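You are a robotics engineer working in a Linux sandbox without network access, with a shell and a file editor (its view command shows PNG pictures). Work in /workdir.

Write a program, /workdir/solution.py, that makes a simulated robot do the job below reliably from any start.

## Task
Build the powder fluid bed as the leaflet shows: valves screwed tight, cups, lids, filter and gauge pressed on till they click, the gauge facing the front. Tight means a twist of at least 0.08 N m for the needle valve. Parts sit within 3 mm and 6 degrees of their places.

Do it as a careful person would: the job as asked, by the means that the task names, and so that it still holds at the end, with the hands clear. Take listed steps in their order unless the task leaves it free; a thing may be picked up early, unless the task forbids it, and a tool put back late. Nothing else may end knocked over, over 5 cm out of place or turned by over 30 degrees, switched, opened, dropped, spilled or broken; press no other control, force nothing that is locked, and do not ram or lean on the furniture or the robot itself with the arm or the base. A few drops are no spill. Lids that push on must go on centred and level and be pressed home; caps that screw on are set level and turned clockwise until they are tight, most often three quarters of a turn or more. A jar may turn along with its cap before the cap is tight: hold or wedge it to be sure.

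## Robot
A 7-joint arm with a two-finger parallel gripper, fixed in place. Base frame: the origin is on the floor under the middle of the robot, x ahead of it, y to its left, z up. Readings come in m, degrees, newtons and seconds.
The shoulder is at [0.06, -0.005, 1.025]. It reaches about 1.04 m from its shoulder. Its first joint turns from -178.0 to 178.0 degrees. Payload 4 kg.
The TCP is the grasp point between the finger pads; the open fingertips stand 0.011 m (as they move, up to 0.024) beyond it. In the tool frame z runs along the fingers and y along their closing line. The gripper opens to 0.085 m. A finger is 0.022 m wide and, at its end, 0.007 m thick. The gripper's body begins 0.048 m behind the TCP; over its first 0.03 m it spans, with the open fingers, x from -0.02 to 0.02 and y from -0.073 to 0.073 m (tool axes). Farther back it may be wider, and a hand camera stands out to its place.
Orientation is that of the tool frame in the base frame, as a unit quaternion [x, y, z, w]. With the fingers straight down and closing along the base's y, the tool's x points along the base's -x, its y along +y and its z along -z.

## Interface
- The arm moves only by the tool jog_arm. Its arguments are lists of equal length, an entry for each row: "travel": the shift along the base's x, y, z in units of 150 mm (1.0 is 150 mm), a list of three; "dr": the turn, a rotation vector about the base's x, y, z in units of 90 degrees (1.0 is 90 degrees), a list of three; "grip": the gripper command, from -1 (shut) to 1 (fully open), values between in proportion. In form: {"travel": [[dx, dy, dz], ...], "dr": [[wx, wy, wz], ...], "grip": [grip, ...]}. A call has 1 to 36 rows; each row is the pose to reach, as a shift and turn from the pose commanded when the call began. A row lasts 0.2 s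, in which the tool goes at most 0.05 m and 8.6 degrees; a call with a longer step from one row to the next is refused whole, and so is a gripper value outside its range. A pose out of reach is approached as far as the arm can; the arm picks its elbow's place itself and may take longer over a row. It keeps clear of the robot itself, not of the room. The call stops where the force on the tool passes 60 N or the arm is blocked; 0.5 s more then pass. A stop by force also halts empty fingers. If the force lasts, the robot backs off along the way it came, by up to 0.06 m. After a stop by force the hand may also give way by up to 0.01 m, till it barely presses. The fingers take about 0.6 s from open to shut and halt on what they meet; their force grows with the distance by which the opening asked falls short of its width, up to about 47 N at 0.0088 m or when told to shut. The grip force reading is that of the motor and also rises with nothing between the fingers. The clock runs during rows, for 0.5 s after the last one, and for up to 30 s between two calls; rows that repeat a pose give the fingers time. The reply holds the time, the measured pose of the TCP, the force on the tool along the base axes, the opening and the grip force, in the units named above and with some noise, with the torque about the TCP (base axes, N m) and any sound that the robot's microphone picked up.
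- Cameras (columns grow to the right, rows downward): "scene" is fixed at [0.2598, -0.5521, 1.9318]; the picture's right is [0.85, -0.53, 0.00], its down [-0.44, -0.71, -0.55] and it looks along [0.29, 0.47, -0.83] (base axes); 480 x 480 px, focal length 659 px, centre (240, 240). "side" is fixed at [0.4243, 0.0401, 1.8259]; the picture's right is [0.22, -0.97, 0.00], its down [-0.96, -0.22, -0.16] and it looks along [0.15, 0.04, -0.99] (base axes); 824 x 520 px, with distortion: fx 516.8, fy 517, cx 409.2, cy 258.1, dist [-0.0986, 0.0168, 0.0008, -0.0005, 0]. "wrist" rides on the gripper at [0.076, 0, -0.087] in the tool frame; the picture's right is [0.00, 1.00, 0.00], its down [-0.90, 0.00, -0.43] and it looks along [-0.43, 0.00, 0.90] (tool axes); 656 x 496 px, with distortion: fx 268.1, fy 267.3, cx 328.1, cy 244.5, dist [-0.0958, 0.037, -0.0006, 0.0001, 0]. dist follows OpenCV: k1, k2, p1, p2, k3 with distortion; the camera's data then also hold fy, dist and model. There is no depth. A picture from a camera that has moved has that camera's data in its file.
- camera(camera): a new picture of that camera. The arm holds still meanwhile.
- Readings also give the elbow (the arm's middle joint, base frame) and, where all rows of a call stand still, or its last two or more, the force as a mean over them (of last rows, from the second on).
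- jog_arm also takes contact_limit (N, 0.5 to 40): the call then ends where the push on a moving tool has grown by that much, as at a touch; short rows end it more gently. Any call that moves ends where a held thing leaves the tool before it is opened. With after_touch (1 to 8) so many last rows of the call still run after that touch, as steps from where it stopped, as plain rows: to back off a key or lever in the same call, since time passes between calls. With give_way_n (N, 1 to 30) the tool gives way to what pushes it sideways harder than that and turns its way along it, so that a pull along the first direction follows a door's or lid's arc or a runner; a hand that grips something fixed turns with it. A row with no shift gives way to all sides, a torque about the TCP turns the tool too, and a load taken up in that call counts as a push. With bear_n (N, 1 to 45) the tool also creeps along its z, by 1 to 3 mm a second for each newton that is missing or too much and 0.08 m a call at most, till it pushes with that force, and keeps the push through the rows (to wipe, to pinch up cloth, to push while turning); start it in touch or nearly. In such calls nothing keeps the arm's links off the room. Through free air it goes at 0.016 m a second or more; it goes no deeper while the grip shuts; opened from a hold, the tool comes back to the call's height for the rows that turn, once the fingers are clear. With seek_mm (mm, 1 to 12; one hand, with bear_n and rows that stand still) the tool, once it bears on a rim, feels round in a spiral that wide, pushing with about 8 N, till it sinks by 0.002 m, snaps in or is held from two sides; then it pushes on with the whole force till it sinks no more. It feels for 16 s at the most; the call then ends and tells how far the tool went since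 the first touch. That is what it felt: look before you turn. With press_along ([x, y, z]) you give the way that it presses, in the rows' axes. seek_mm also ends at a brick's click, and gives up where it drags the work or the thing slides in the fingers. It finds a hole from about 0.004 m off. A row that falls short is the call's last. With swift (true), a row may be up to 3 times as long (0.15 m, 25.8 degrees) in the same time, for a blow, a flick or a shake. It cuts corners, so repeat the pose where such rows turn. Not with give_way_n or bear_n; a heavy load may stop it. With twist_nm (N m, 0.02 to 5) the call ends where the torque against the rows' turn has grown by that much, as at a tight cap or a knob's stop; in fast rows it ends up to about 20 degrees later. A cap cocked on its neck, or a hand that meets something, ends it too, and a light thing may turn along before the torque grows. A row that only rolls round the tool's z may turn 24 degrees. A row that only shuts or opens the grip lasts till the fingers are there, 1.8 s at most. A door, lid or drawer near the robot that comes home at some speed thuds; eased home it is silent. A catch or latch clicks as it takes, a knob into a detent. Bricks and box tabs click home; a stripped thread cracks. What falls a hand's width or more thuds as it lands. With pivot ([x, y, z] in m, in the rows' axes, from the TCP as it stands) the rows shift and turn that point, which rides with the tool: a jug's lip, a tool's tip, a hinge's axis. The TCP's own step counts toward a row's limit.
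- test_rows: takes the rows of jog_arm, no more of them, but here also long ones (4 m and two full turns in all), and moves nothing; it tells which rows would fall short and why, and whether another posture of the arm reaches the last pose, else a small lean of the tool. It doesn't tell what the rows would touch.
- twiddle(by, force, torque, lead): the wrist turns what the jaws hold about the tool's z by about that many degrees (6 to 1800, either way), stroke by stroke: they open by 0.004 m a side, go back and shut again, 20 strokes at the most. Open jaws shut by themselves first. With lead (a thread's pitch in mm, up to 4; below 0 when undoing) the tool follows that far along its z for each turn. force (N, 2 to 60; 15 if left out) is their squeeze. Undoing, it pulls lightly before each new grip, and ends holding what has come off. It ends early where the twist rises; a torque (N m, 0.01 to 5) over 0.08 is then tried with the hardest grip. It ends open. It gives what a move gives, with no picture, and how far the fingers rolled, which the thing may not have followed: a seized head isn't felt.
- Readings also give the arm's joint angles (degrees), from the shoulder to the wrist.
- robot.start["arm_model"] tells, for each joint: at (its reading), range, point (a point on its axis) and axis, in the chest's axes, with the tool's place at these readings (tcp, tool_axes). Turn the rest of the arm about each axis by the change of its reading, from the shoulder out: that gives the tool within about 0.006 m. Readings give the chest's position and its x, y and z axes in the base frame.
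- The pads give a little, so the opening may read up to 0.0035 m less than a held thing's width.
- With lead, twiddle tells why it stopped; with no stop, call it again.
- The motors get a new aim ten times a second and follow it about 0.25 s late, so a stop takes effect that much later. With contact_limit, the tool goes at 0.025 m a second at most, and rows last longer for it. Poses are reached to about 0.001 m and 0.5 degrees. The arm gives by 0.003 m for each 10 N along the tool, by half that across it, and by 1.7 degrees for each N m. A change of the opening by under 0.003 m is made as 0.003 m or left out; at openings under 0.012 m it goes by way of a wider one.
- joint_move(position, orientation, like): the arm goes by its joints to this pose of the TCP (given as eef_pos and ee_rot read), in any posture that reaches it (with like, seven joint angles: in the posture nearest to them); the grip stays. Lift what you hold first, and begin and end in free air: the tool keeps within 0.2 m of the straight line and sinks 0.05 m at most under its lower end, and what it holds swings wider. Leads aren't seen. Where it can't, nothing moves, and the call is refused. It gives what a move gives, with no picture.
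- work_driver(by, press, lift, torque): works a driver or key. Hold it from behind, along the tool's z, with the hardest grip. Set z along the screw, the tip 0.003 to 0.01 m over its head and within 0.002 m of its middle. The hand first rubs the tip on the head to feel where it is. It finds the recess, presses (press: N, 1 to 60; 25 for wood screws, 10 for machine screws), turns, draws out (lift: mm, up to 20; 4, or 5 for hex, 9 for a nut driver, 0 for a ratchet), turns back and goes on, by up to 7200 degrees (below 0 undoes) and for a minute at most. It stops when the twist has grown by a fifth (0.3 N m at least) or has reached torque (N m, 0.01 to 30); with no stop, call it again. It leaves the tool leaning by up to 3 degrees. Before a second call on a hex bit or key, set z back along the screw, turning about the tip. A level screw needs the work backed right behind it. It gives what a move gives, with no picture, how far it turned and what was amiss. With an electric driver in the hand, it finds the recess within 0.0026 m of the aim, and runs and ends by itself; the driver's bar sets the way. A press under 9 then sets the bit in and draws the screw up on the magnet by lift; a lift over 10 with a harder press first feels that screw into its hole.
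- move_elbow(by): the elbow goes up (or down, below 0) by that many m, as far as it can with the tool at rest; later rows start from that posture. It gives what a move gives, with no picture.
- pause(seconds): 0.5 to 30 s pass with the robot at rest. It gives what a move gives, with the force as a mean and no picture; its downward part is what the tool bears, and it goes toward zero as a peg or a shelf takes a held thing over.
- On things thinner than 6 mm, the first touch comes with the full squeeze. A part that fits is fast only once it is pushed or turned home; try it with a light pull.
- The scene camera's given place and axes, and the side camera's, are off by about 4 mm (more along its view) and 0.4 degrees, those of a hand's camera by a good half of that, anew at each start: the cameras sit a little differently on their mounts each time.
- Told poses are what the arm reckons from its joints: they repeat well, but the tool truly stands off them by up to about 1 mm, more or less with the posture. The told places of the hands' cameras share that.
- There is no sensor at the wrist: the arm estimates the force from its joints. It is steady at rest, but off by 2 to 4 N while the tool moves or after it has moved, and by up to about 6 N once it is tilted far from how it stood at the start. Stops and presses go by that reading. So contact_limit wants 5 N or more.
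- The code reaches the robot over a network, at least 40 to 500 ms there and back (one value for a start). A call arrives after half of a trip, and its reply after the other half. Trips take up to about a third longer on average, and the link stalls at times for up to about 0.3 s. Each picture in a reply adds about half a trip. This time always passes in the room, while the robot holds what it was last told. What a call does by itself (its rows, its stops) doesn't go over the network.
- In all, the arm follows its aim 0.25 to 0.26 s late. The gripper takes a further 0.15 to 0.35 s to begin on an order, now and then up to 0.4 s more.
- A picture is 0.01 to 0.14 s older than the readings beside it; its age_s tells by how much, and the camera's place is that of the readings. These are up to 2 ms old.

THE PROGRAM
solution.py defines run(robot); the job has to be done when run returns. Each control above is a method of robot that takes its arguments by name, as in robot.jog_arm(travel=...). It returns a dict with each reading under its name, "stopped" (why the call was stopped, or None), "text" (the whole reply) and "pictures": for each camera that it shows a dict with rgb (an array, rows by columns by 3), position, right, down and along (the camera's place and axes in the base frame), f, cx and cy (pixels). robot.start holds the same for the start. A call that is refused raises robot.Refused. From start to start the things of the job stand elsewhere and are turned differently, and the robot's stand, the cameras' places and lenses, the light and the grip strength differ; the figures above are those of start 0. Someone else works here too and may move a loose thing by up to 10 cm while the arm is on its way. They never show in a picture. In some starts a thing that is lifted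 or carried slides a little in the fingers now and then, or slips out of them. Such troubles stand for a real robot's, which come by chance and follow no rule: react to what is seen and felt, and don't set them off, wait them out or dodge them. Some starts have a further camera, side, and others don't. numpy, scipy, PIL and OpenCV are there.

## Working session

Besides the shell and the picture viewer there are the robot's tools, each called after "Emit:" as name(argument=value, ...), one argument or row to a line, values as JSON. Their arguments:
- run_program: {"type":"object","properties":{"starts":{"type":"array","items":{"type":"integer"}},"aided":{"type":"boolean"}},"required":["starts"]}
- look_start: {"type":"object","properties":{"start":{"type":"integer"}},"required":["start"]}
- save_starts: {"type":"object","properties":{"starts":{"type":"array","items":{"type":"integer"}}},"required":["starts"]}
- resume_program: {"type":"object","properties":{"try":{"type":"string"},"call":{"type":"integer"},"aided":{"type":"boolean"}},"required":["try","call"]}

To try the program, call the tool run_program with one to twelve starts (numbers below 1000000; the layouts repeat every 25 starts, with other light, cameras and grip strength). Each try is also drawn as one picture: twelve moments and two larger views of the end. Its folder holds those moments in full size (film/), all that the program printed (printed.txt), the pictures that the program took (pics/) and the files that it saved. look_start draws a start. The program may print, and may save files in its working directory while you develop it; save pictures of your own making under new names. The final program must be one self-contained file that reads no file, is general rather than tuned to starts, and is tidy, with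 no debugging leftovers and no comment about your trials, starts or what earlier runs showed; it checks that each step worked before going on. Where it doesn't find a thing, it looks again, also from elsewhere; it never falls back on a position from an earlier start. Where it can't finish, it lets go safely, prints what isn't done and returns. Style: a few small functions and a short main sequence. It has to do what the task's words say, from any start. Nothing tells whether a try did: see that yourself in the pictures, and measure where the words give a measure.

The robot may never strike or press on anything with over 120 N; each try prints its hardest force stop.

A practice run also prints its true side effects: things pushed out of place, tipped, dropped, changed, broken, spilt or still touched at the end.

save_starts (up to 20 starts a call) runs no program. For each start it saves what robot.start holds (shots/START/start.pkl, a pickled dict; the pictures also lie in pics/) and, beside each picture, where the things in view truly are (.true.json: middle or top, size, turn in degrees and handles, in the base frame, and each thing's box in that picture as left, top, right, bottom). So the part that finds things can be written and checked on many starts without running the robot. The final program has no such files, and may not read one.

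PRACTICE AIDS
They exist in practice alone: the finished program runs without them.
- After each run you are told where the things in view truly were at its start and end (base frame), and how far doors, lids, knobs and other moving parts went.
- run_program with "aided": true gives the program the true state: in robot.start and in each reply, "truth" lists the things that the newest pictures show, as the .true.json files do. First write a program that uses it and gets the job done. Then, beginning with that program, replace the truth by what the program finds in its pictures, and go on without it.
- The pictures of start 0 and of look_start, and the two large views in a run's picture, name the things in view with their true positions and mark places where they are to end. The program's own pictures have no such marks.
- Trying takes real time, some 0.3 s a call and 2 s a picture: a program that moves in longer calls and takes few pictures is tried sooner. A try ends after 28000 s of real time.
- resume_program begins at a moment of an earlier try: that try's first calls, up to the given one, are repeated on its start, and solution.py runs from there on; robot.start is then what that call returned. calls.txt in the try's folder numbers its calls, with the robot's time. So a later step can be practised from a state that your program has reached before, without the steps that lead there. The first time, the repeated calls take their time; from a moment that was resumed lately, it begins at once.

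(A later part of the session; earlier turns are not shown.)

```bash
cd /workdir; cat src/f_find.py src/g_arm.py
```

```text
# ---------------------------------------------------------------- searching pictures for things

UPRIGHT, LYING, FACE_UP, INVERTED = (spin(X, degrees) for degrees in (0, 90, -90, 180))
ANY, ALL_ROUND, FACING_ROBOT = (0,), range(0, 360, 18), range(-162, -17, 6)
SURE, LIKELY = 0.72, 0.58  # shares of a thing's outline that the pictures confirm
STEM_AREA = (50, 500)
EVIDENCE = {"brass": 2.5, "white": 0.4, "dial": 0.5, "grey": 0.2}


@dataclass
class Looks:
    """How to search for a kind of thing: the colours of its telling patches (none for its own hue), their least
    and most area in square mm, its resting poses with their headings, and how far it may tilt from them."""
    colours: tuple
    area: tuple
    rests: list
    tilt: float = 0.01
    reaches: tuple = FINE


LOOKS = {
    "base": Looks(("orange",), (150, 7000), [(UPRIGHT, range(0, 360, 5))], reaches=WIDE),
    "leaflet": Looks(("paper",), (15e3, 1e6), [(spin(X, 65), FACING_ROBOT)], reaches=(30, 30, 20) + WIDEST),
    "board": Looks(("wood",), (12e3, 7e4), [(UPRIGHT, FACING_ROBOT)], reaches=WIDEST),
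    "cup": Looks((), (150, 4500), [(UPRIGHT, ANY), (LYING, ALL_ROUND), (INVERTED, ANY)], 6),
    "filter": Looks(("blue",), (200, 2500), [(UPRIGHT, ANY), (LYING, ALL_ROUND)], 8),
    "lid": Looks((), (400, 4500), [(UPRIGHT, ANY), (INVERTED, ANY), (spin(X, 139), ALL_ROUND[::2]),
                                   (spin(X, 35), ALL_ROUND[::2])], 6),
    "gauge": Looks(("black", "glare"), (250, 4000), [(rest, ALL_ROUND) for rest in (UPRIGHT, LYING, FACE_UP)]
                   + [(spin(Y, tilt), ALL_ROUND) for tilt in (68, -68, 100, -100)], 8),
    "valve": Looks(("black",), (150, 2000), [(UPRIGHT, ANY), (LYING, ALL_ROUND), (INVERTED, ANY)], 8),
    "disc": Looks(("cream",), (250, 2500), [(UPRIGHT, ANY), (LYING, ALL_ROUND[:10])], 1.5),
}


def in_region(point, around):
    return 0.33 < point[0] < 1.15 and abs(point[1]) < 0.7 and (around is None or dist(point[:2], around[:2]) < 0.08)


def unexplained(view, known):
    """A mask of the pixels that neither the hand nor the colours of a known thing account for."""
    mask = view.free.astype(np.uint8)
    for thing in known:
        if thing.kind != "board" and view.sees(thing.skin[::20]).any():
            points, colours, area = painted(view, thing, 10 ** 6, (*COLOURS, "hollow"))
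            if thing.kind == "leaflet":
                colours = np.where(points[:, 2] > TABLE + 0.035, "print", colours)
            for colour in set(colours):
                cover = np.zeros_like(mask)
                for pixel in view.project(points[colours == colour]).round().astype(int).tolist():
                    cv2.circle(cover, pixel, round(area ** 0.5), 1, -1)
                mask[cover * view.layers.get(colour, 255) > 60] = 0
    return mask


def patches(masks, colour, area, around):
    """The middles of crisp, unexplained patches of a colour, each from the view that shows it best."""
    found, kept = [], []
    for view, mask in masks.items():
        picked = cv2.morphologyEx((view.layers[colour] > 127) * mask, cv2.MORPH_OPEN, np.ones((3, 3)))
        contrast = cv2.morphologyEx(view.even, cv2.MORPH_GRADIENT, np.ones((5, 5))).max(-1)
        inner = cv2.erode(view.free.astype(np.uint8), np.ones((5, 5)), borderValue=0)
        for rim in cv2.findContours(picked, cv2.RETR_LIST, cv2.CHAIN_APPROX_NONE)[0]:
            moments, (columns, rows) = cv2.moments(rim), rim[:, 0].T
            if moments["m00"] < 12 or cv2.contourArea(rim, True) > 0:
                continue
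            pixel = np.array([moments["m10"], moments["m01"]]) / moments["m00"]
            spot = view.on_level(pixel, TABLE + 0.03)[0]
            size = cv2.contourArea((view.on_level(rim, TABLE + 0.03)[:, :2] / MM).astype(np.float32))
            crispness = np.percentile(contrast[rows, columns], 20) * min(size / area[0], 2)
            if area[0] < size < area[1] and in_region(spot, around):
                rank = dist(spot, view.eye) + (not inner[rows, columns].all()) + (crispness < 0.5)
                found.append((rank, view, pixel, spot, size ** 0.5 * MM, crispness))
    for _, view, pixel, spot, size, crispness in sorted(found, key=lambda patch: patch[0]):
        if all(dist(spot, other[3]) > 0.5 * max(size, 0.03) for other in kept):
            kept.append((crispness, view, pixel, spot))
    return [patch[1:] for patch in sorted(kept, key=lambda patch: -patch[0])[:12]]


def colour_support(masks, thing, shifts):
    """For each shift of a thing: the area in square mm that shows its colours, less that which does not."""
    total, middle = np.zeros(len(shifts)), thing.middle
    for view, mask in masks.items():
        points, colours, area = painted(view, thing, most=150 if thing.small else 400)
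        pixels = view.project(points)[:, None] + view.project(middle + shifts) - view.project(middle)
        weights = np.array([EVIDENCE.get(colour, 1) for colour in colours])[:, None] * sample(mask, pixels)
        scale = (middle - view.eye) @ view.frame[:3, 2] / view.lens[0, 0] / MM
        total += np.sum(weights * (share_of(view, colours, pixels) - 0.35), 0) * area * scale ** 2
    return total / len(masks)


def resting(thing, frame, spot, level=TABLE):
    """The frame shifted so that the thing rests at that level with its middle over the spot."""
    placed = thing.at(frame)
    return shifted(frame, np.r_[(spot - placed.middle)[:2], level - placed.skin[:, 2].min()])


def guesses(thing, colour, view, pixel, masks, tumbled):
    """The poses that explain a patch best: at rest on something low, or if tumbled also higher up and leaning.
    Each comes with the degrees by which it may tilt."""
    grid = np.array(list(itertools.product(range(-2, 3), range(-2, 3), [0]))) * max(3 * MM, thing.shape.radius / 16)
    ray, found = view.rays(pixel)[0], []
    lifts = np.outer(np.arange(19 if tumbled else 5 if thing.small else 1) * 6 * MM, ray / ray[2])[:, None]

    def best_of(frame, shifts):
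        support = colour_support(masks, thing.at(frame), shifts)
        return support.max(), shifted(frame, shifts[support.argmax()])

    def anchored(frame):
        frame = resting(thing, frame, view.on_level(pixel, TABLE + 0.03)[0])
        points, colours, _ = painted(view, thing.at(frame))
        anchor = (points[colours == colour] if colour in colours else points).mean(0)
        return best_of(shifted(frame, view.on_level(pixel, anchor[2])[0] - anchor), np.vstack(grid + lifts))

    def climbed(guess, steps):
        turns = np.unique(np.vstack([0 * X, np.diag(steps), -np.diag(steps)]), axis=0)
        shifts = np.vstack((grid + np.array([lifts[0], lifts[1], -lifts[1]]) if tumbled else grid[None]) / 2)
        for _ in range(8):
            frames = [nudged(guess[1], np.r_[0, 0, 0, np.radians(turn)], thing.at(guess[1]).middle) for turn in turns]
            better = max((best_of(frame, shifts) for frame in frames), key=lambda other: other[0])
            if better[0] <= guess[0] + 0.005 * abs(guess[0]):
                break
            guess = better
        return guess

    for rest, headings in LOOKS[thing.kind].rests:
        tried = [anchored(spin(Z, heading) @ rest) for heading in headings]
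        found += [(guess, np.ptp(headings[:2]) / 2)
                  for before, guess, after in zip(tried[-1:] + tried, tried, tried[1:] + tried)
                  if guess[0] >= max(before[0], after[0], 0)]
    for tilt in (0, 15)[:1 + tumbled]:
        best = [climbed(guess, (tilt, tilt, turn)) for guess, turn in sorted(found, key=lambda peak: -peak[0][0])[:5]]
        yield from ((frame, tilt) for support, frame in best if support > 0.6 * max(guess[0] for guess in best))


def leads(wanted, masks, tumbled, around):
    """Poses worth trying for a thing, each with its tilt and the views that show its place."""
    def near(spot, first=None):
        return sorted((view for view in masks if view is first or view.sees(spot[None])[0]),
                      key=lambda view: (view is not first, dist(view.eye, spot)))[:4]

    looks = LOOKS[wanted.kind]
    signs = dict.fromkeys(looks.colours or wanted.name.split()[:1], looks.area)
    if tumbled and "black" in signs:
        signs["brass"] = STEM_AREA
    if wanted.last_frame is not None and in_region(wanted.last_frame[:3, 3], around):
        yield wanted.last_frame, 0, near(wanted.at(wanted.last_frame).middle)
    for colour, area in signs.items():
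        for view, pixel, spot in patches(masks, colour, area, around):
            views = near(spot, view)
            for guess in guesses(wanted, colour, view, pixel, {other: masks[other] for other in views[:3]}, tumbled):
                yield *guess, views


def candidates(wanted, masks, known, tumbled, around):
    """Poses at which the pictures may show a thing, each with a score and a certainty."""
    looks = LOOKS[wanted.kind]
    for frame, tilt, views in leads(wanted, masks, tumbled and wanted.small, around):
        thing = replace(wanted, frame=frame, views=tuple(views))
        freedom = play(4 if thing.small else (25, 25, 0.01), (tilt or looks.tilt, tilt or looks.tilt, 8))
        fit(thing, views, known, freedom, WIDE if tumbled and thing.small else looks.reaches)
        edges, colours, sight = agreement(thing, views, known)
        if (len(views) > 1 and edges > (0.45 if thing.small else 0.35) and colours > (0.42 if edges < 0.7 else 0.3)
                and sight > 0.25 and thing.skin[:, 2].min() > TABLE - 5 * MM):
            support = colour_support({view: masks[view] for view in views}, thing, np.zeros((1, 3)))[0]
            yield support * edges ** 2 * (0.9 if tilt else 1), edges - max(0.6 - sight, 0), thing


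def crowds(one, other):
    """Whether one thing would stand in another."""
    if dist(one.middle, other.middle) > one.shape.radius + other.shape.radius or other.small > one.small:
        return False
    if one.small > other.small:
        return np.mean(other.distance(one.skin[::3]) < -2.5 * MM) > 0.15
    return max(np.mean(a.distance(b.skin[::3]) < 1.5 * MM) for a, b in ((one, other), (other, one))) > 0.15


def identify(missing, views, known, tumbled=False, around=None):
    """Gives a frame to the missing things that the pictures show beyond doubt; lists the finds that need a closer
    look. Parts that may have tumbled always do, unless this is the closer look around a spot."""
    doubtful, needed = [], LIKELY if around is not None else 1 if tumbled else SURE
    for kinds in ("base", "leaflet", "cup lid filter", "disc", "gauge valve", "board"):
        wanted = [thing for thing in missing if thing.kind in kinds.split()]
        masks = {view: unexplained(view, known) for view in views} if wanted else {}
        scored = [entry for sort in {thing.name: thing for thing in wanted}.values()
                  for entry in candidates(sort, masks, known, tumbled, around)]
        for score, certainty, candidate in sorted(scored, key=lambda entry: -entry[0]):
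            thing = next((t for t in wanted if t.name == candidate.name and t.frame is None), None)
            if thing and not any(crowds(candidate, other) for other in known):
                if thing.small and certainty <= needed:
                    doubtful.append((score * (certainty > LIKELY), candidate))
                else:
                    thing.frame, thing.views = candidate.frame, candidate.views
                    known = known + [thing]
    return [candidate for _, candidate in sorted(doubtful, key=lambda entry: -entry[0])]


# ---------------------------------------------------------------- the arm

SHOULDER = np.array([0.06, 0, 1.025])
UPPER_ARM, FOREARM, WRIST_TO_TCP = 0.4208, 0.3144, 0.3095
FULL_OPENING = 0.085
HOME = pose([0.52, 0, 1.05]) @ spin(X, 180)


def outward(point):
    return unit((point - SHOULDER) * [1, 1, 0])


def unrolled_x(position, pointing):
    """The tool's x axis at zero roll, with the camera on the side away from the robot."""
    out = outward(position - WRIST_TO_TCP * pointing)
    return unit(out - np.sum(out * pointing, -1, keepdims=True) / (1.000001 - pointing[..., 2:]) * (pointing - Z))


def hand_pose(position, pointing, roll=0.0):
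    x = apply(spin(pointing, roll), unrolled_x(position, pointing))
    return pose(position, np.column_stack([x, np.cross(pointing, x), pointing]))


def leaning(position, lean, roll=0.0):
    """A hand pose that points down, leaning away from the robot by so many degrees."""
    return hand_pose(np.asarray(position), unit(np.tan(np.radians(lean)) * outward(position) - Z), roll)


def roll_of(tools):
    x = unrolled_x(tools[..., :3, 3], tools[..., :3, 2])
    return np.degrees(np.arctan2(-np.sum(x * tools[..., :3, 1], -1), np.sum(x * tools[..., :3, 0], -1)))


def strain(tools):
    """How near the arm comes to its limits of reach, bend and roll: 0 at ease, 1 at a limit."""
    pointing = tools[..., :3, 2]
    wrist = tools[..., :3, 3] - WRIST_TO_TCP * pointing - SHOULDER
    reach, toward = dist(wrist)[..., None], unit(wrist)
    along = np.minimum((UPPER_ARM ** 2 - FOREARM ** 2 + reach ** 2) / (2 * reach), UPPER_ARM)
    elbow = along * toward + np.sqrt(UPPER_ARM ** 2 - along ** 2) * unit(Z - toward[..., 2:] * toward)
    loads = [(reach[..., 0] - 0.67) / 0.054, (0.33 - reach[..., 0]) / 0.06,
             (angle(wrist - elbow, pointing) - 90) / 18, (np.abs(roll_of(tools)) - 110) / 48]
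    return np.maximum(np.max(loads, axis=0), 0)


def between(start, end, step=0.04, turn=7.5):
    """Poses from one to another, never rolling through the wrist's stop."""
    rolls, pointing = (roll_of(start), roll_of(end)), (start[:3, 2], end[:3, 2])
    count = 1 + int(max(dist(end[:3, 3], start[:3, 3]) / step, np.hypot(angle(*pointing), rolls[1] - rolls[0]) / turn))
    while True:
        tools = [hand_pose(start[:3, 3] + share * (end - start)[:3, 3],
                           unit(pointing[0] + share * (pointing[1] - pointing[0])), np.interp(share, (0, 1), rolls))
                 for share in np.linspace(0, 1, count + 1)]
        if all(dist(rotation_between(a, b)) < turn for a, b in zip(tools, tools[1:])):
            return tools[1:]
        count += 1


class Arm:
    """The robot's controls. The tool is its pose as told last, the aim its pose as commanded."""

    def __init__(self, robot):
        self.robot, self.heard_click, self.opening = robot, False, FULL_OPENING
        self.note(robot.start)

    def note(self, reply):
        self.aim = self.tool = pose(reply["eef_pos"], Rotation.from_quat(reply["ee_rot"]).as_matrix())
        self.width, joints = reply["width"], reply["joint angles"]
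        self.tangled = abs(joints[2]) > 60 or abs(joints[4]) > 90 or joints[5] < 0
        self.heard_click |= bool(re.search(r"heard:.*(snap|click)", reply["text"]))
        return not reply.get("stopped")

    def jog(self, shifts, turns=None, **options):
        """Runs rows of shifts in m and turns in degrees; tells whether nothing stopped them."""
        shifts = np.array(shifts, float)
        turns = np.zeros_like(shifts) if turns is None else np.array(turns, float)
        grip = float(np.clip(2 * self.opening / FULL_OPENING - 1, -1, 1))
        aim = nudged(self.aim, np.r_[shifts[-1], np.radians(turns[-1])], self.aim[:3, 3])
        try:
            free = self.note(self.robot.jog_arm(travel=(shifts / 0.15).tolist(), dr=(turns / 90).tolist(),
                                                grip=[grip] * len(shifts), **options))
        except self.robot.Refused:
            return False
        miss = np.r_[(self.tool - aim)[:3, 3], np.radians(rotation_between(aim, self.tool))]
        if free and dist(miss[:3]) < 2 * MM and dist(miss[3:]) < np.radians(1):
            self.aim = nudged(aim, 0.3 * miss, aim[:3, 3])
        return free

    def follow(self, tools):
        for first in range(0, len(tools), 24):
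            rows = tools[first:first + 24]
            shifts, turns = zip(*(((row - self.aim)[:3, 3], rotation_between(self.aim, row)) for row in rows))
            if not self.jog(shifts, turns):
                return False
            if dist(self.tool[:3, 3], rows[-1][:3, 3]) > 8 * MM or dist(rotation_between(self.tool, rows[-1])) > 4:
                return False
        return True

    def shift(self, by, step=0.015, **options):
        return self.jog(np.linspace(0, by, 2 + int(dist(by) / step))[1:], **options)

    def feel(self, by):
        """Shifts slowly until the tool touches something; tells whether the way was free."""
        return self.shift(by, step=max(4 * MM, dist(by) / 34), contact_limit=6)

    def grip(self, opening):
        self.opening = opening
        self.jog(np.zeros((2, 3)))

    def bear_down(self, newtons, **options):
        self.jog(np.zeros((10, 3)), bear_n=newtons, press_along=[0, 0, -1], **(options or {"give_way_n": 3}))

    def push(self, most):
        """Bears down harder and harder, up to so many newtons, until there is a click."""
        for newtons in (22, 30, 38, 45):
            if not self.heard_click:
                self.bear_down(min(newtons, most))
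            if newtons >= most:
                break

    def unwind(self):
        """Goes to a plain posture, elbow up, high over the middle of the table."""
        with suppress(self.robot.Refused):
            self.note(self.robot.joint_move(position=HOME[:3, 3].tolist(), like=[0, 20, 0, 82, 0, 78, 0],
                                            orientation=Rotation.from_matrix(HOME[:3, :3]).as_quat().tolist()))
```

```bash
cd /workdir; cat src/h_scene.py src/k_main.py
```

```text
# ---------------------------------------------------------------- keeping track of the table

KIT = (["base", "leaflet", "rack board", "cup board", "filter", "gauge"] + 3 * ["valve", "disc"]
       + [f"{hue} {kind}" for hue in HUES for kind in ("cup", "lid")])
HEADROOM = 16 * MM


class Mishap(Exception):
    """A move did not go as planned."""


@dataclass
class Hold:
    """A pose of the tool in a part's frame, and the width between the fingers there."""
    grasp: np.ndarray
    width: float
    cost: float = 0.0


def survey_poses(roll):
    rings = ((0.58, 30, range(44, -45, -22)), (0.47, 12, range(-44, 45, 22)))
    return [leaning(apply(spin(Z, bearing), radius * X) + [SHOULDER[0], 0, 1.03], lean, roll)
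            for radius, lean, bearings in rings for bearing in bearings]


def vantage(spot, distance, roll):
    """A hand pose that points at a spot, as steeply as the arm's reach allows."""
    pointings = [leaning(spot, lean)[:3, 2] for lean in range(0, 55, 5)]
    tools = [hand_pose(spot - distance * pointing, pointing, roll) for pointing in pointings]
    return next((tool for tool in tools if strain(tool) < 0.6), tools[-1])


def levelled(thing, within=7):
    """The thing's frame, set exactly upright if it is so within some degrees."""
    flipped = thing.kind == "disc" and thing.frame[2, 2] < 0
    frame = thing.frame @ pose(2 * thing.shape.middle) @ INVERTED if flipped else thing.frame
    tilt = angle(frame[:3, 2], Z)
    return nudged(frame, np.r_[0, 0, 0, unit(np.cross(frame[:3, 2], Z)) * np.radians(tilt * (tilt < within))],
                  thing.middle)


def corners_of(shape):
    return np.array([corner for block in shape.solids for corner in itertools.product(*zip(block.low, block.high))])


class Scene:
    """What is known of the things on the table, kept up to date with the hand camera."""

    def __init__(self, arm):
        self.arm, self.things = arm, [Thing(name) for name in KIT]
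        self.base, self.leaflet, self.rack = self.things[:3]
        self.mount, self.cast = np.eye(4), None
        self.held, self.hold, self.surveyed = None, None, False
        self.mounted, self.last_seen, self.rolls = [], [], itertools.cycle((0, 60, -60, 110, -110))

    def others(self, thing=None):
        return [other for other in self.things if other.frame is not None and other not in (thing, self.held)]

    def missing(self):
        return [thing for thing in self.things if thing.frame is None]

    def lose(self, thing):
        self.last_seen.append(np.r_[thing.middle[:2], TABLE])
        thing.frame, thing.views, thing.last_frame = None, (), thing.frame

    def raised(self, tool):
        """The pose lifted until hand and load clear all things, and drawn back from the leaflet and into reach."""
        points = corners_of(hand_shape(round(self.arm.width / MM)))
        if self.held:
            points = np.vstack([points, apply(inverse(self.hold.grasp), self.held.shape.points[::10])])
        tops = [thing.skin[:, 2].max() for thing in self.others(self.leaflet)] + [TABLE + 0.085]
        tool = shifted(tool, Z * max(0, max(tops) + HEADROOM - apply(tool, points)[:, 2].min()))
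        for _ in range(40):
            clear = self.leaflet.frame is None or apply(inverse(self.leaflet.frame) @ tool, points)[:, 2].min() > 0.012
            beside = not clear and self.leaflet.distance(apply(tool, points)).min() > 0.05
            if (clear or beside) and dist(apply(tool, -WRIST_TO_TCP * Z), SHOULDER) < 0.72:
                break
            tool = shifted(tool, -4 * MM * outward(tool[:3, 3]))
        return tool

    def go(self, *poses):
        rows = [row for start, end in zip((self.arm.aim,) + poses, poses) for row in between(start, end)]
        if not self.arm.follow(rows):
            raise Mishap("the arm was stopped on its way")
        if self.held and abs(self.arm.width - self.hold.width) > 6 * MM:
            raise Mishap(f"the {self.held.name} slipped from the fingers")

    def rise(self):
        self.go(self.raised(self.arm.aim))

    def travel(self, goal):
        """Goes up, across over everything, and down to the goal."""
        start = self.raised(self.arm.aim)
        self.go(start, *map(self.raised, between(start, self.raised(goal), step=0.03, turn=7)), goal)

    def home(self):
        with suppress(Mishap):
            self.travel(HOME)
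        self.arm.unwind()

    def picture(self):
        picture = self.arm.robot.camera(camera="wrist")["pictures"]["wrist"]
        view = View(picture, self.arm.tool, self.arm.width, self.mount, self.cast)
        if self.held:
            self.measure_hold(view)
            view.cover(self.held.skin)
        return view

    def picture_from(self, tool):
        self.travel(self.raised(tool))
        return self.picture()

    def measure_hold(self, view):
        """Finds how the held part sits between the fingers, where it may have slid down or swung."""
        expected, best = view.tool @ inverse(self.hold.grasp), (-1, None)
        freedom, pads = play((1, 0.4, 1), (0.4, 1, 0.4), view.tool[:3, :3]), view.tool[:3, 3]
        for swing, slide in itertools.product((0, 1, -1, 2, -2), (0, 1, 2, -1, 3, 4, 5, 6, 7)):
            step = np.r_[-4 * MM * slide * Z, np.radians(9 * swing) * view.tool[:3, 1]]
            trial = self.held.at(nudged(expected, step, pads))
            fit(trial, [view], (), freedom, WIDE + FINE[2:])
            edges, colours, _ = agreement(trial, [view], ())
            merit = edges + 0.5 * colours - 0.02 * abs(slide) - 0.08 * abs(swing)
            best = max(best, (merit, trial.frame), key=lambda entry: entry[0])
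            if edges > 0.75 and colours > 0.6:
                break
        self.held.frame = best[1]
        self.hold = replace(self.hold, grasp=inverse(self.held.frame) @ view.tool)

    def track(self, thing, view):
        """Follows a thing in a new picture; tells how far it has moved."""
        others = self.others(thing)
        if dist(thing.middle, view.eye) > 0.25 + 2 * thing.shape.radius or not view.sees(thing.skin[::20]).any():
            return 0
        if agreement(thing, [view], others)[2] < (0.6 if thing.small else 0.4):
            return 0
        trial = thing.at(thing.frame)
        fit(trial, [view], others, play((3, 3, 0.7 if thing.small else 0.01), (0.01, 0.01, 5 if thing.small else 1)))
        edges, colours, _ = agreement(trial, [view], others)
        if edges < 0.35 or thing.small and (edges < 0.5 or colours < 0.25):
            self.lose(thing)
            return np.inf
        moved = dist(trial.skin[::20], thing.skin[::20]).max() if not thing.small else dist(trial.middle, thing.middle)
        if moved > 2.5 * MM:
            thing.frame, thing.views = trial.frame, ()
        thing.views = (view,) + thing.views[:3]
        return moved

    def look(self, *focus):
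        """Takes a picture and measures some things closely; tells whether all things are where they were."""
        view = self.picture()
        stayed = [self.track(thing, view) < (6 if thing.small or thing in (self.base, *focus) else 20) * MM
                  for thing in self.others()
                  if thing in (self.leaflet, *focus) or angle(view.eye - thing.middle, Z) < 68]
        for thing in self.others():
            if thing in focus:
                self.measure(thing, view)
        return all(stayed)

    def measure(self, thing, view):
        if thing.small:
            views, others, tilted = {view, *thing.views}, self.others(thing), thing.at(thing.frame)
            thing.frame = levelled(thing, 15)
            for trial, tilt in ((thing, 0.01), (tilted, 4)):
                fit(trial, views, others, play(2, (tilt, tilt, 5)), FINE)
            if agreement(tilted, views, others)[0] > agreement(thing, views, others)[0] + 0.05:
                thing.frame = levelled(tilted)
        else:
            thing.frame = shifted(levelled(thing), Z * (TABLE - thing.frame[2, 3]))
            fit(thing, [view], self.others(thing), play((2, 2, 0.7), (0.1, 0.1, 1)), FINE)

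    def find(self):
        """Searches for what is missing: around where it was last seen, then all over the table."""
        rounds = [[vantage(spot, 0.24, roll) for roll in (-70, 0, 70)] for spot in self.last_seen[:1]]
        for poses in rounds + [survey_poses(next(self.rolls)) for _ in range(2)]:
            if self.missing():
                self.search([self.picture_from(tool) for tool in poses], tumbled=True)
        self.last_seen = []

    def search(self, views, tumbled):
        """Searches pictures for what is missing, and takes a closer look at what they leave in doubt."""
        visited, most = [], len(self.missing()) + 2
        for find in self.identify(views, tumbled):
            if (len(visited) < most and any(thing.name == find.name for thing in self.missing())
                    and all(dist(find.middle, spot) > 0.04 for name, spot in visited if name == find.name)
                    and not any(crowds(find, other) for other in self.others())):
                visited.append((find.name, find.middle))
                close = [self.picture_from(vantage(find.middle, 0.11, roll)) for roll in (-100, 0, 100)]
                self.identify(close + views, True, find.middle)

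    def identify(self, views, tumbled, around=None):
        missing = [thing for thing in self.missing() if thing.small or around is None]
        doubtful = identify(missing, views, self.others(), tumbled, around)
        for thing in missing:
            if thing.frame is not None and thing.small:
                skin = thing.skin
                gap = min([skin[:, 2].min() - TABLE] + [other.distance(skin).min() for other in self.others(thing)])
                thing.frame = shifted(thing.frame, -gap * Z * (gap > 2.5 * MM))
                self.measure(thing, thing.views[0])
        return doubtful

    def survey(self):
        """Finds the base, calibrates the camera on it, and finds everything else."""
        self.arm.unwind()
        for roll in (0, 60, -60):
            views = [self.picture_from(tool) for tool in survey_poses(roll)]
            self.cast = np.median([view.cast for view in views], axis=0)
            for view in views:
                view.balance(self.cast)
            identify([self.base, self.leaflet], views, [])
            if self.base.frame is not None:
                close = [self.picture_from(vantage(self.base.middle, 0.13, turn)) for turn in (110, 0, -110)]
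                self.mount = calibrated_mount(self.base, close + list(self.base.views))
                for view in views:
                    view.remount(self.mount)
                self.surveyed = True
                return self.search(views + close, tumbled=False)
        raise Mishap("the base is not in sight")

    def attach(self, part, seat):
        """Makes a mounted part a piece of the base."""
        self.things.remove(part)
        self.reshape(self.mounted + [(part, seat)])

    def doubt_discs(self):
        """Counts the discs that no cup holds down as loose again, so that they are checked anew."""
        cups = [seat[:2, 3] for part, seat in self.mounted if part.kind == "cup"]
        for part, seat in self.mounted:
            if part.kind == "disc" and all(dist(seat[:2, 3], cup) > MM for cup in cups):
                part.frame, part.views = None if self.base.frame is None else self.base.frame @ seat, ()
                self.things.append(part)
        self.reshape([(part, seat) for part, seat in self.mounted if part not in self.things])

    def reshape(self, mounted):
        solids = [solid.moved(seat) for part, seat in mounted for solid in part.shape.solids]
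        self.mounted, self.base.shape = mounted, Shape(*SHAPES["base"].solids, *solids, spacing=3 * MM)


# ---------------------------------------------------------------- the job

STEPS = (
    [("valve", at(spot, PORT_TOP - STEM)) for spot in VALVE_PORTS],
    [("disc", at(spot, 46)) for spot in SOCKETS.values()],
    [(f"{hue} cup", at(spot, 34)) for hue, spot in SOCKETS.items()],
    [(f"{hue} lid", at(spot, 100)) for hue, spot in SOCKETS.items()],
    [(name, at(spot, PORT_TOP - STEM)) for name, spot in PORTS.items()],
)
PATIENCE = 20  # how many moves and mishaps may pass without another part being mounted


def open_steps(scene):
    """The steps of the leaflet that are not complete, each with its empty seats."""
    steps = [[(name, seat) for name, seat in step if all(seat is not filled for _, filled in scene.mounted)]
             for step in STEPS]
    return [step for step in steps if step]


def fasten(scene, part, goal):
    """Finishes a part that sits in its seat; tells whether it is home."""
    if part.kind == "valve":
        return screw_tight(scene, part, goal)
    if part.kind == "disc":
        return inspect(scene, part, goal)
    return part.clicked or (push_home if part.kind == "cup" else press_home)(scene, part, goal)


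def advance(scene, seats):
    """Does the next thing for one step of the leaflet."""
    if not scene.surveyed:
        scene.survey()
        scene.find()
    if scene.arm.tangled:
        scene.home()
    if scene.last_seen or any(thing.name in ["base"] + [name for name, _ in seats] for thing in scene.missing()):
        scene.find()
    pairs = [(part, Goal(scene.base, seat)) for name, seat in seats for part in scene.others() if part.name == name]
    if scene.base.frame is None or not pairs:
        raise Mishap("not found: " + ", ".join(thing.name for thing in scene.missing()))
    for part, goal in pairs:
        if sits_at(part, goal):
            if fasten(scene, part, goal):
                scene.attach(part, goal.seat)
            return
    pairs = [pair for pair in pairs if vacant(scene, *pair)] or pairs
    if len({name for name, _ in seats}) == 1:
        pairs = [(part, goal) for part, goal in pairs if goal.seat is pairs[0][1].seat]
    move = next_move(scene, pairs)
    if not move.part:
        drag(scene, pairs[0][0])
    elif take(scene, move):
        put(scene, move.goal)


def run(robot):
    scene, record, patience = Scene(Arm(robot)), 0, PATIENCE
    while open_steps(scene) and patience > 0:
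        count = len(scene.mounted)
        try:
            advance(scene, open_steps(scene)[0])
        except Exception as mishap:
            print(f"Trying again: {mishap}.")
            recover(scene)
            patience -= 1
        patience = PATIENCE if len(scene.mounted) > record else patience - (len(scene.mounted) <= count)
        record = max(record, len(scene.mounted))
    scene.home()
    left = [name for step in open_steps(scene) for name, _ in step]
    print("Not done: " + ", ".join(left) if left else "The fluid bed is built.")
```

```bash
cd /workdir; cat src/i_plan.py
```

```text
# ---------------------------------------------------------------- planning grips and routes

PITCHES = np.arange(-172.5, 181, 7.5)
ROOMS = ((8 * MM, 0), (5 * MM, 0.5), (3 * MM, 1.5))  # room beside each open finger, and its cost
APPROACH, DETOUR, GOOD_ENOUGH = 35 * MM, 4, 6
HAND_CAMERA = (0.076, 0, -0.087)
JAWS = {  # a frame whose y is the closing line, the width there, how far past it the fingertips go, and a cost
    "valve": [(up(27), 25, (7, 3.5), 0), (up(7.5), 13.5, (4,), 2.5), (up(17) @ LYING, 33.7, (5,), 3)],
    "disc": [(up(5), 33.2, (2.2,), 0), (up(5), 33.2, (0.7, 4), 2)],
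    "cup": [(up(54), 49.2, (12, 6), 0), (up(38), 49.2, (8,), 0.7), (up(15), 51, (8,), 2),
            (up(36) @ LYING, 72, (4,), 3)],
    "lid": [(up(19), 17.2, (5, 2.5, 0), 0), (up(9), 51.5, (2, 6), 2)],
    "filter": [(up(44), 27.5, (10, 5), 0), (up(30), 27.5, (6,), 1), (up(33.5) @ LYING, 67, (5,), 3)],
    "gauge": [(up(45) @ spin(Z, turn), 20, (10, 4), 0) for turn in (0, 180)]
    + [(up(45) @ spin(Y, swing) @ spin(Z, 90), 39.4, (5, 2), 2.3 if swing % 180 else 0.8)
       for swing in range(0, 360, 30)],
}
SET_DOWN = {"valve": [LYING], "disc": [UPRIGHT], "cup": [UPRIGHT, LYING], "lid": [UPRIGHT, spin(X, 50)],
            "filter": [LYING], "gauge": [LYING, FACE_UP]}
ENTRY = {"valve": 12, "disc": 4, "cup": 16, "lid": 6, "filter": 12, "gauge": 12}  # how deep a part goes into its seat
SHORTFALL = {"valve": 4, "disc": 4.5}  # how far over its seat it may be let go, if more than 2 mm


def pitched(frame, pitch, opening, depth):
    """A tool pose that points down the frame's z, pitched about its y, with the fingertips so far past its origin."""
    return frame @ spin(Y, 180 + pitch) @ pose(Z * (depth - fingertip(opening)))


@lru_cache(maxsize=None)
def holds_of(name):
    """All ways to hold a part at which the hand touches it with the pads alone."""
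    holds, shape = [], SHAPES[name]
    for frame, width, depths, cost in JAWS[name.split()[-1]]:
        for pitch, (rank, depth) in itertools.product(PITCHES if cost < 3 else (0, 180), enumerate(depths)):
            grasp = pitched(frame, pitch, width * MM, depth * MM)
            local = apply(inverse(grasp), shape.points)
            on_pads = (np.abs(local[:, 0]) < 10 * MM) & (local[:, 2] < fingertip(width * MM) - MM)
            if (depth >= 3.4 * np.sin(np.radians(pitch)) ** 2 - 1 and np.any(local[on_pads, 1] > (width / 2 - 1) * MM)
                    and hand_shape(round(width) + 5).distance(local[::2]).min() > MM):
                blind = name == "gauge" and shape.hides(-2 * MM * Z[None], apply(grasp, HAND_CAMERA), 2 * MM)[0]
                slant = angle(grasp[:3, 2], -Z) / 60
                holds.append(Hold(grasp, width * MM, cost + 0.6 * rank + 2 * blind + slant ** 2))
    return holds


def variants(part, frame, step=15):
    """The frames of a round part that look alike, starting with one whose y is level."""
    if part.kind == "gauge":
        return frame[None]
    start = np.degrees(np.arctan2(frame[2, 1], frame[2, 0])) if abs(frame[2, 2]) < 0.99 else 0
    return np.array([frame @ spin(Z, start - turn) for turn in range(0, 360, step)])


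def backed(tool):
    return tool @ pose(-APPROACH * Z)


class Surroundings:
    """What the hand has to keep clear of around a part. Walls may stand a little way left and right of the kit."""

    def __init__(self, things, part):
        self.things = [thing for thing in things if not thing.small]
        cloud = np.vstack([thing.skin for thing in things])
        span, order = dist(cloud, part.middle), np.arange(len(cloud))
        self.cloud = cloud[(span < 0.06) | (span < 0.2) & (order % 5 == 0) | (cloud[:, 2] > 0.87) & (span < 0.4)]
        kit = np.concatenate([thing.skin[:, 1] for thing in self.things])
        room = np.r_[kit - 0.14, kit + 0.14, part.skin[:, 1]]
        self.walls = room.min(), room.max()

    def awkwardness(self, tools, hover=0.91):
        """A cost for each pose, endless where the arm cannot take it or hover over it."""
        above = tools.copy()
        above[..., 2, 3] = np.maximum(tools[..., 2, 3] + APPROACH, hover)
        lean, load = angle(tools[..., :3, 2], -Z), np.maximum(strain(tools), strain(above))
        costs = 1.5 * load ** 2 + (lean / 45) ** 2 + 0.3 * (roll_of(tools) / 120) ** 2
        return np.where((load < 0.95) & (lean < 62), costs, np.inf)

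    def clearance(self, tool, opening):
        hand = hand_shape(round(opening / MM))
        corners = apply(tool, corners_of(hand))
        gap = min(corners[:, 2].min() - TABLE, corners[:, 1].min() - self.walls[0], self.walls[1] - corners[:, 1].max())
        if gap > 0:
            local = apply(inverse(tool), self.cloud)
            local = local[(local[:, 2] < 0.035) & (np.abs(local[:, 1]) < 0.09) & (np.abs(local[:, 0] - 0.02) < 0.1)]
            gap = min(gap, hand.distance(local).min(initial=1))
        if gap > 0:
            gap = min([gap] + [thing.distance(corners).min() for thing in self.things])
        return gap

    def tightness(self, tool, opening):
        gap = self.clearance(tool, opening)
        return 4 * max(0, 1 - gap / (7 * MM)) ** 2 if gap > 1.2 * MM else np.inf


@dataclass
class Goal:
    """Where to put a part: a seat in the frame of a host, or without one a free place."""
    host: Thing
    seat: np.ndarray

    @property
    def frame(self):
        return self.host.frame @ self.seat if self.host else self.seat


class Site:
    """A place of a part, and the best way to have each hold on it there."""

    def __init__(self, scene, part, goal, holds=None):
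        self.goal, self.holds, self.known = goal, holds or holds_of(part.name), {}
        frame = shifted(goal.frame, SHORTFALL.get(part.kind, 2) * MM * Z * (goal.host is scene.base))
        self.frames = variants(part, frame)
        self.around = Surroundings(scene.others(part), part.at(frame))
        self.tools = self.frames[None] @ np.array([hold.grasp for hold in self.holds])[:, None]
        self.costs = self.around.awkwardness(self.tools)
        self.bounds = self.costs.min(1)

    def best(self, index):
        """The cost, the part's turn about its own axis and the opening for one of the holds."""
        if index not in self.known:
            best, width = (np.inf, None, None), self.holds[index].width
            for k in np.argsort(self.costs[index]):
                tool, cost = self.tools[index, k], self.costs[index, k]
                if cost >= best[0]:
                    break
                shut = self.around.tightness(tool, width)
                for room, extra in ROOMS:
                    if cost + extra + shut < best[0]:
                        opening = min(width + 2 * room, FULL_OPENING)
                        total = cost + extra + max(shut, self.around.tightness(tool, opening))
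                        if total < best[0]:
                            best = total, pose(axes=self.goal.frame[:3, :3].T @ self.frames[k][:3, :3]), opening
            self.known[index] = best
        return self.known[index]


@dataclass
class Move:
    """How to grip a part and where to take it."""
    cost: float
    part: Thing = None
    hold: Hold = None
    turn: np.ndarray = None
    opening: float = 0.0
    goal: Goal = None


def transfer(part, start, end, limit=np.inf):
    best = Move(limit)
    own = np.array([hold.cost for hold in start.holds])
    bounds = own + start.bounds + end.bounds
    for index in np.argsort(bounds):
        if bounds[index] >= best.cost:
            break
        cost, turn, opening = start.best(index)
        if own[index] + cost + end.bounds[index] < best.cost:
            cost += own[index] + end.best(index)[0]
            if cost < best.cost:
                best = Move(cost, part, start.holds[index], turn, opening, end.goal)
    return best


def route(part, start, stops, end, depth, limit=np.inf):
    """The first move on the cheapest way with at most so many stops, with the cost of the whole way."""
    best = transfer(part, start, end, limit)
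    for stop in sorted(stops, key=lambda s: (s.bounds + end.bounds).min()) if depth else ():
        if best.cost < GOOD_ENOUGH + depth * (DETOUR + 2) and best.goal is not end.goal:
            break
        first = transfer(part, start, stop, best.cost - DETOUR)
        rest = first.part and route(part, stop, stops, end, depth - 1, best.cost - DETOUR - first.cost)
        if rest and rest.part:
            best = replace(first, cost=first.cost + DETOUR + rest.cost)
    return best


def free_spots(scene, part, count=3):
    """Roomy spots within easy reach, on the table between the kit's things or on a board."""
    things = scene.others(part)
    boards = [thing for thing in things if thing.kind == "board"]
    hull = cv2.convexHull(np.vstack([t.skin[:, :2] for t in things if t.kind in ("base", "board")]).astype(np.float32))
    cloud, rated, spots = np.vstack([thing.skin[::4] for thing in things]), [], []
    for x, y in itertools.product(np.arange(0.4, 0.85, 0.015), np.arange(-0.5, 0.5, 0.015)):
        if cv2.pointPolygonTest(hull, (x, y), True) > 0.035:
            inside = [(np.abs(apply(inverse(board.frame), [x, y, 0])[:2]) < 0.065).all() for board in boards]
            level = TABLE + BOARD_TOP * MM * any(inside)
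            room = dist(cloud[cloud[:, 2] > level + 3 * MM, :2], [x, y]).min()
            if room > part.shape.radius + 3 * MM:
                rated.append((min(room, 0.075) - 0.2 * abs(dist([x, y], SHOULDER[:2]) - 0.56), np.array([x, y, level])))
    for _, spot in sorted(rated, key=lambda entry: -entry[0]):
        if len(spots) < count and all(dist(spot, other) > 0.07 for other in spots):
            spots.append(spot)
    return spots


def vacant(scene, part, goal, room=MM):
    """Whether no other loose part lies in the way at a goal."""
    skin = part.at(goal.frame).skin[::3]
    return all(other.distance(skin).min() > room for other in scene.others(part) if other.small)


def stops_for(scene, part):
    """Places where a part can wait to be gripped anew."""
    goals = [Goal(None, resting(part, spin(Z, heading) @ rest, spot, spot[2]))
             for spot in free_spots(scene, part) for rest in SET_DOWN[part.kind]
             for heading in ((0,) if rest is UPRIGHT else range(0, 360, 45))]
    if part.kind in ("valve", "filter", "gauge") and scene.rack.frame is not None:
        holes = [Goal(scene.rack, at(spot, RACK_TOP - STEM) @ spin(Z, heading))
                 for spot in RACK_HOLES for heading in range(0, 360, 45 if part.kind == "gauge" else 360)]
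        goals += [hole for hole in holes if vacant(scene, part, hole, 5 * MM)]
    return [Site(scene, part, goal) for goal in goals]


def next_move(scene, pairs):
    """The best move toward bringing one of the parts to its goal: direct, by way of stops, or clearing the way."""
    sites = [(part, Site(scene, part, Goal(None, part.frame)), Site(scene, part, goal)) for part, goal in pairs]
    best, stops = Move(np.inf), {}
    for depth, limit in enumerate((np.inf, GOOD_ENOUGH + DETOUR, 99)):
        for part, start, end in sites if not depth or best.cost > limit else ():
            if depth and part not in stops:
                stops[part] = stops_for(scene, part)
            move = route(part, start, stops.get(part, ()), end, depth, best.cost)
            best = move if move.part else best
    loose = [thing for thing in scene.others() if thing.small]
    gaps = [(other.distance(part.skin[::5]).min(), other) for part, _ in pairs for other in loose if other is not part]
    for gap, other in sorted(gaps, key=lambda entry: entry[0]):
        if not best.part and gap < 0.04:
            start = Site(scene, other, Goal(None, other.frame))
            moves = [transfer(other, start, stop) for stop in stops_for(scene, other)
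                     if dist(stop.goal.frame[:3, 3], other.middle) > 0.07]
            best = min(moves + [best], key=lambda move: move.cost)
    return best
```

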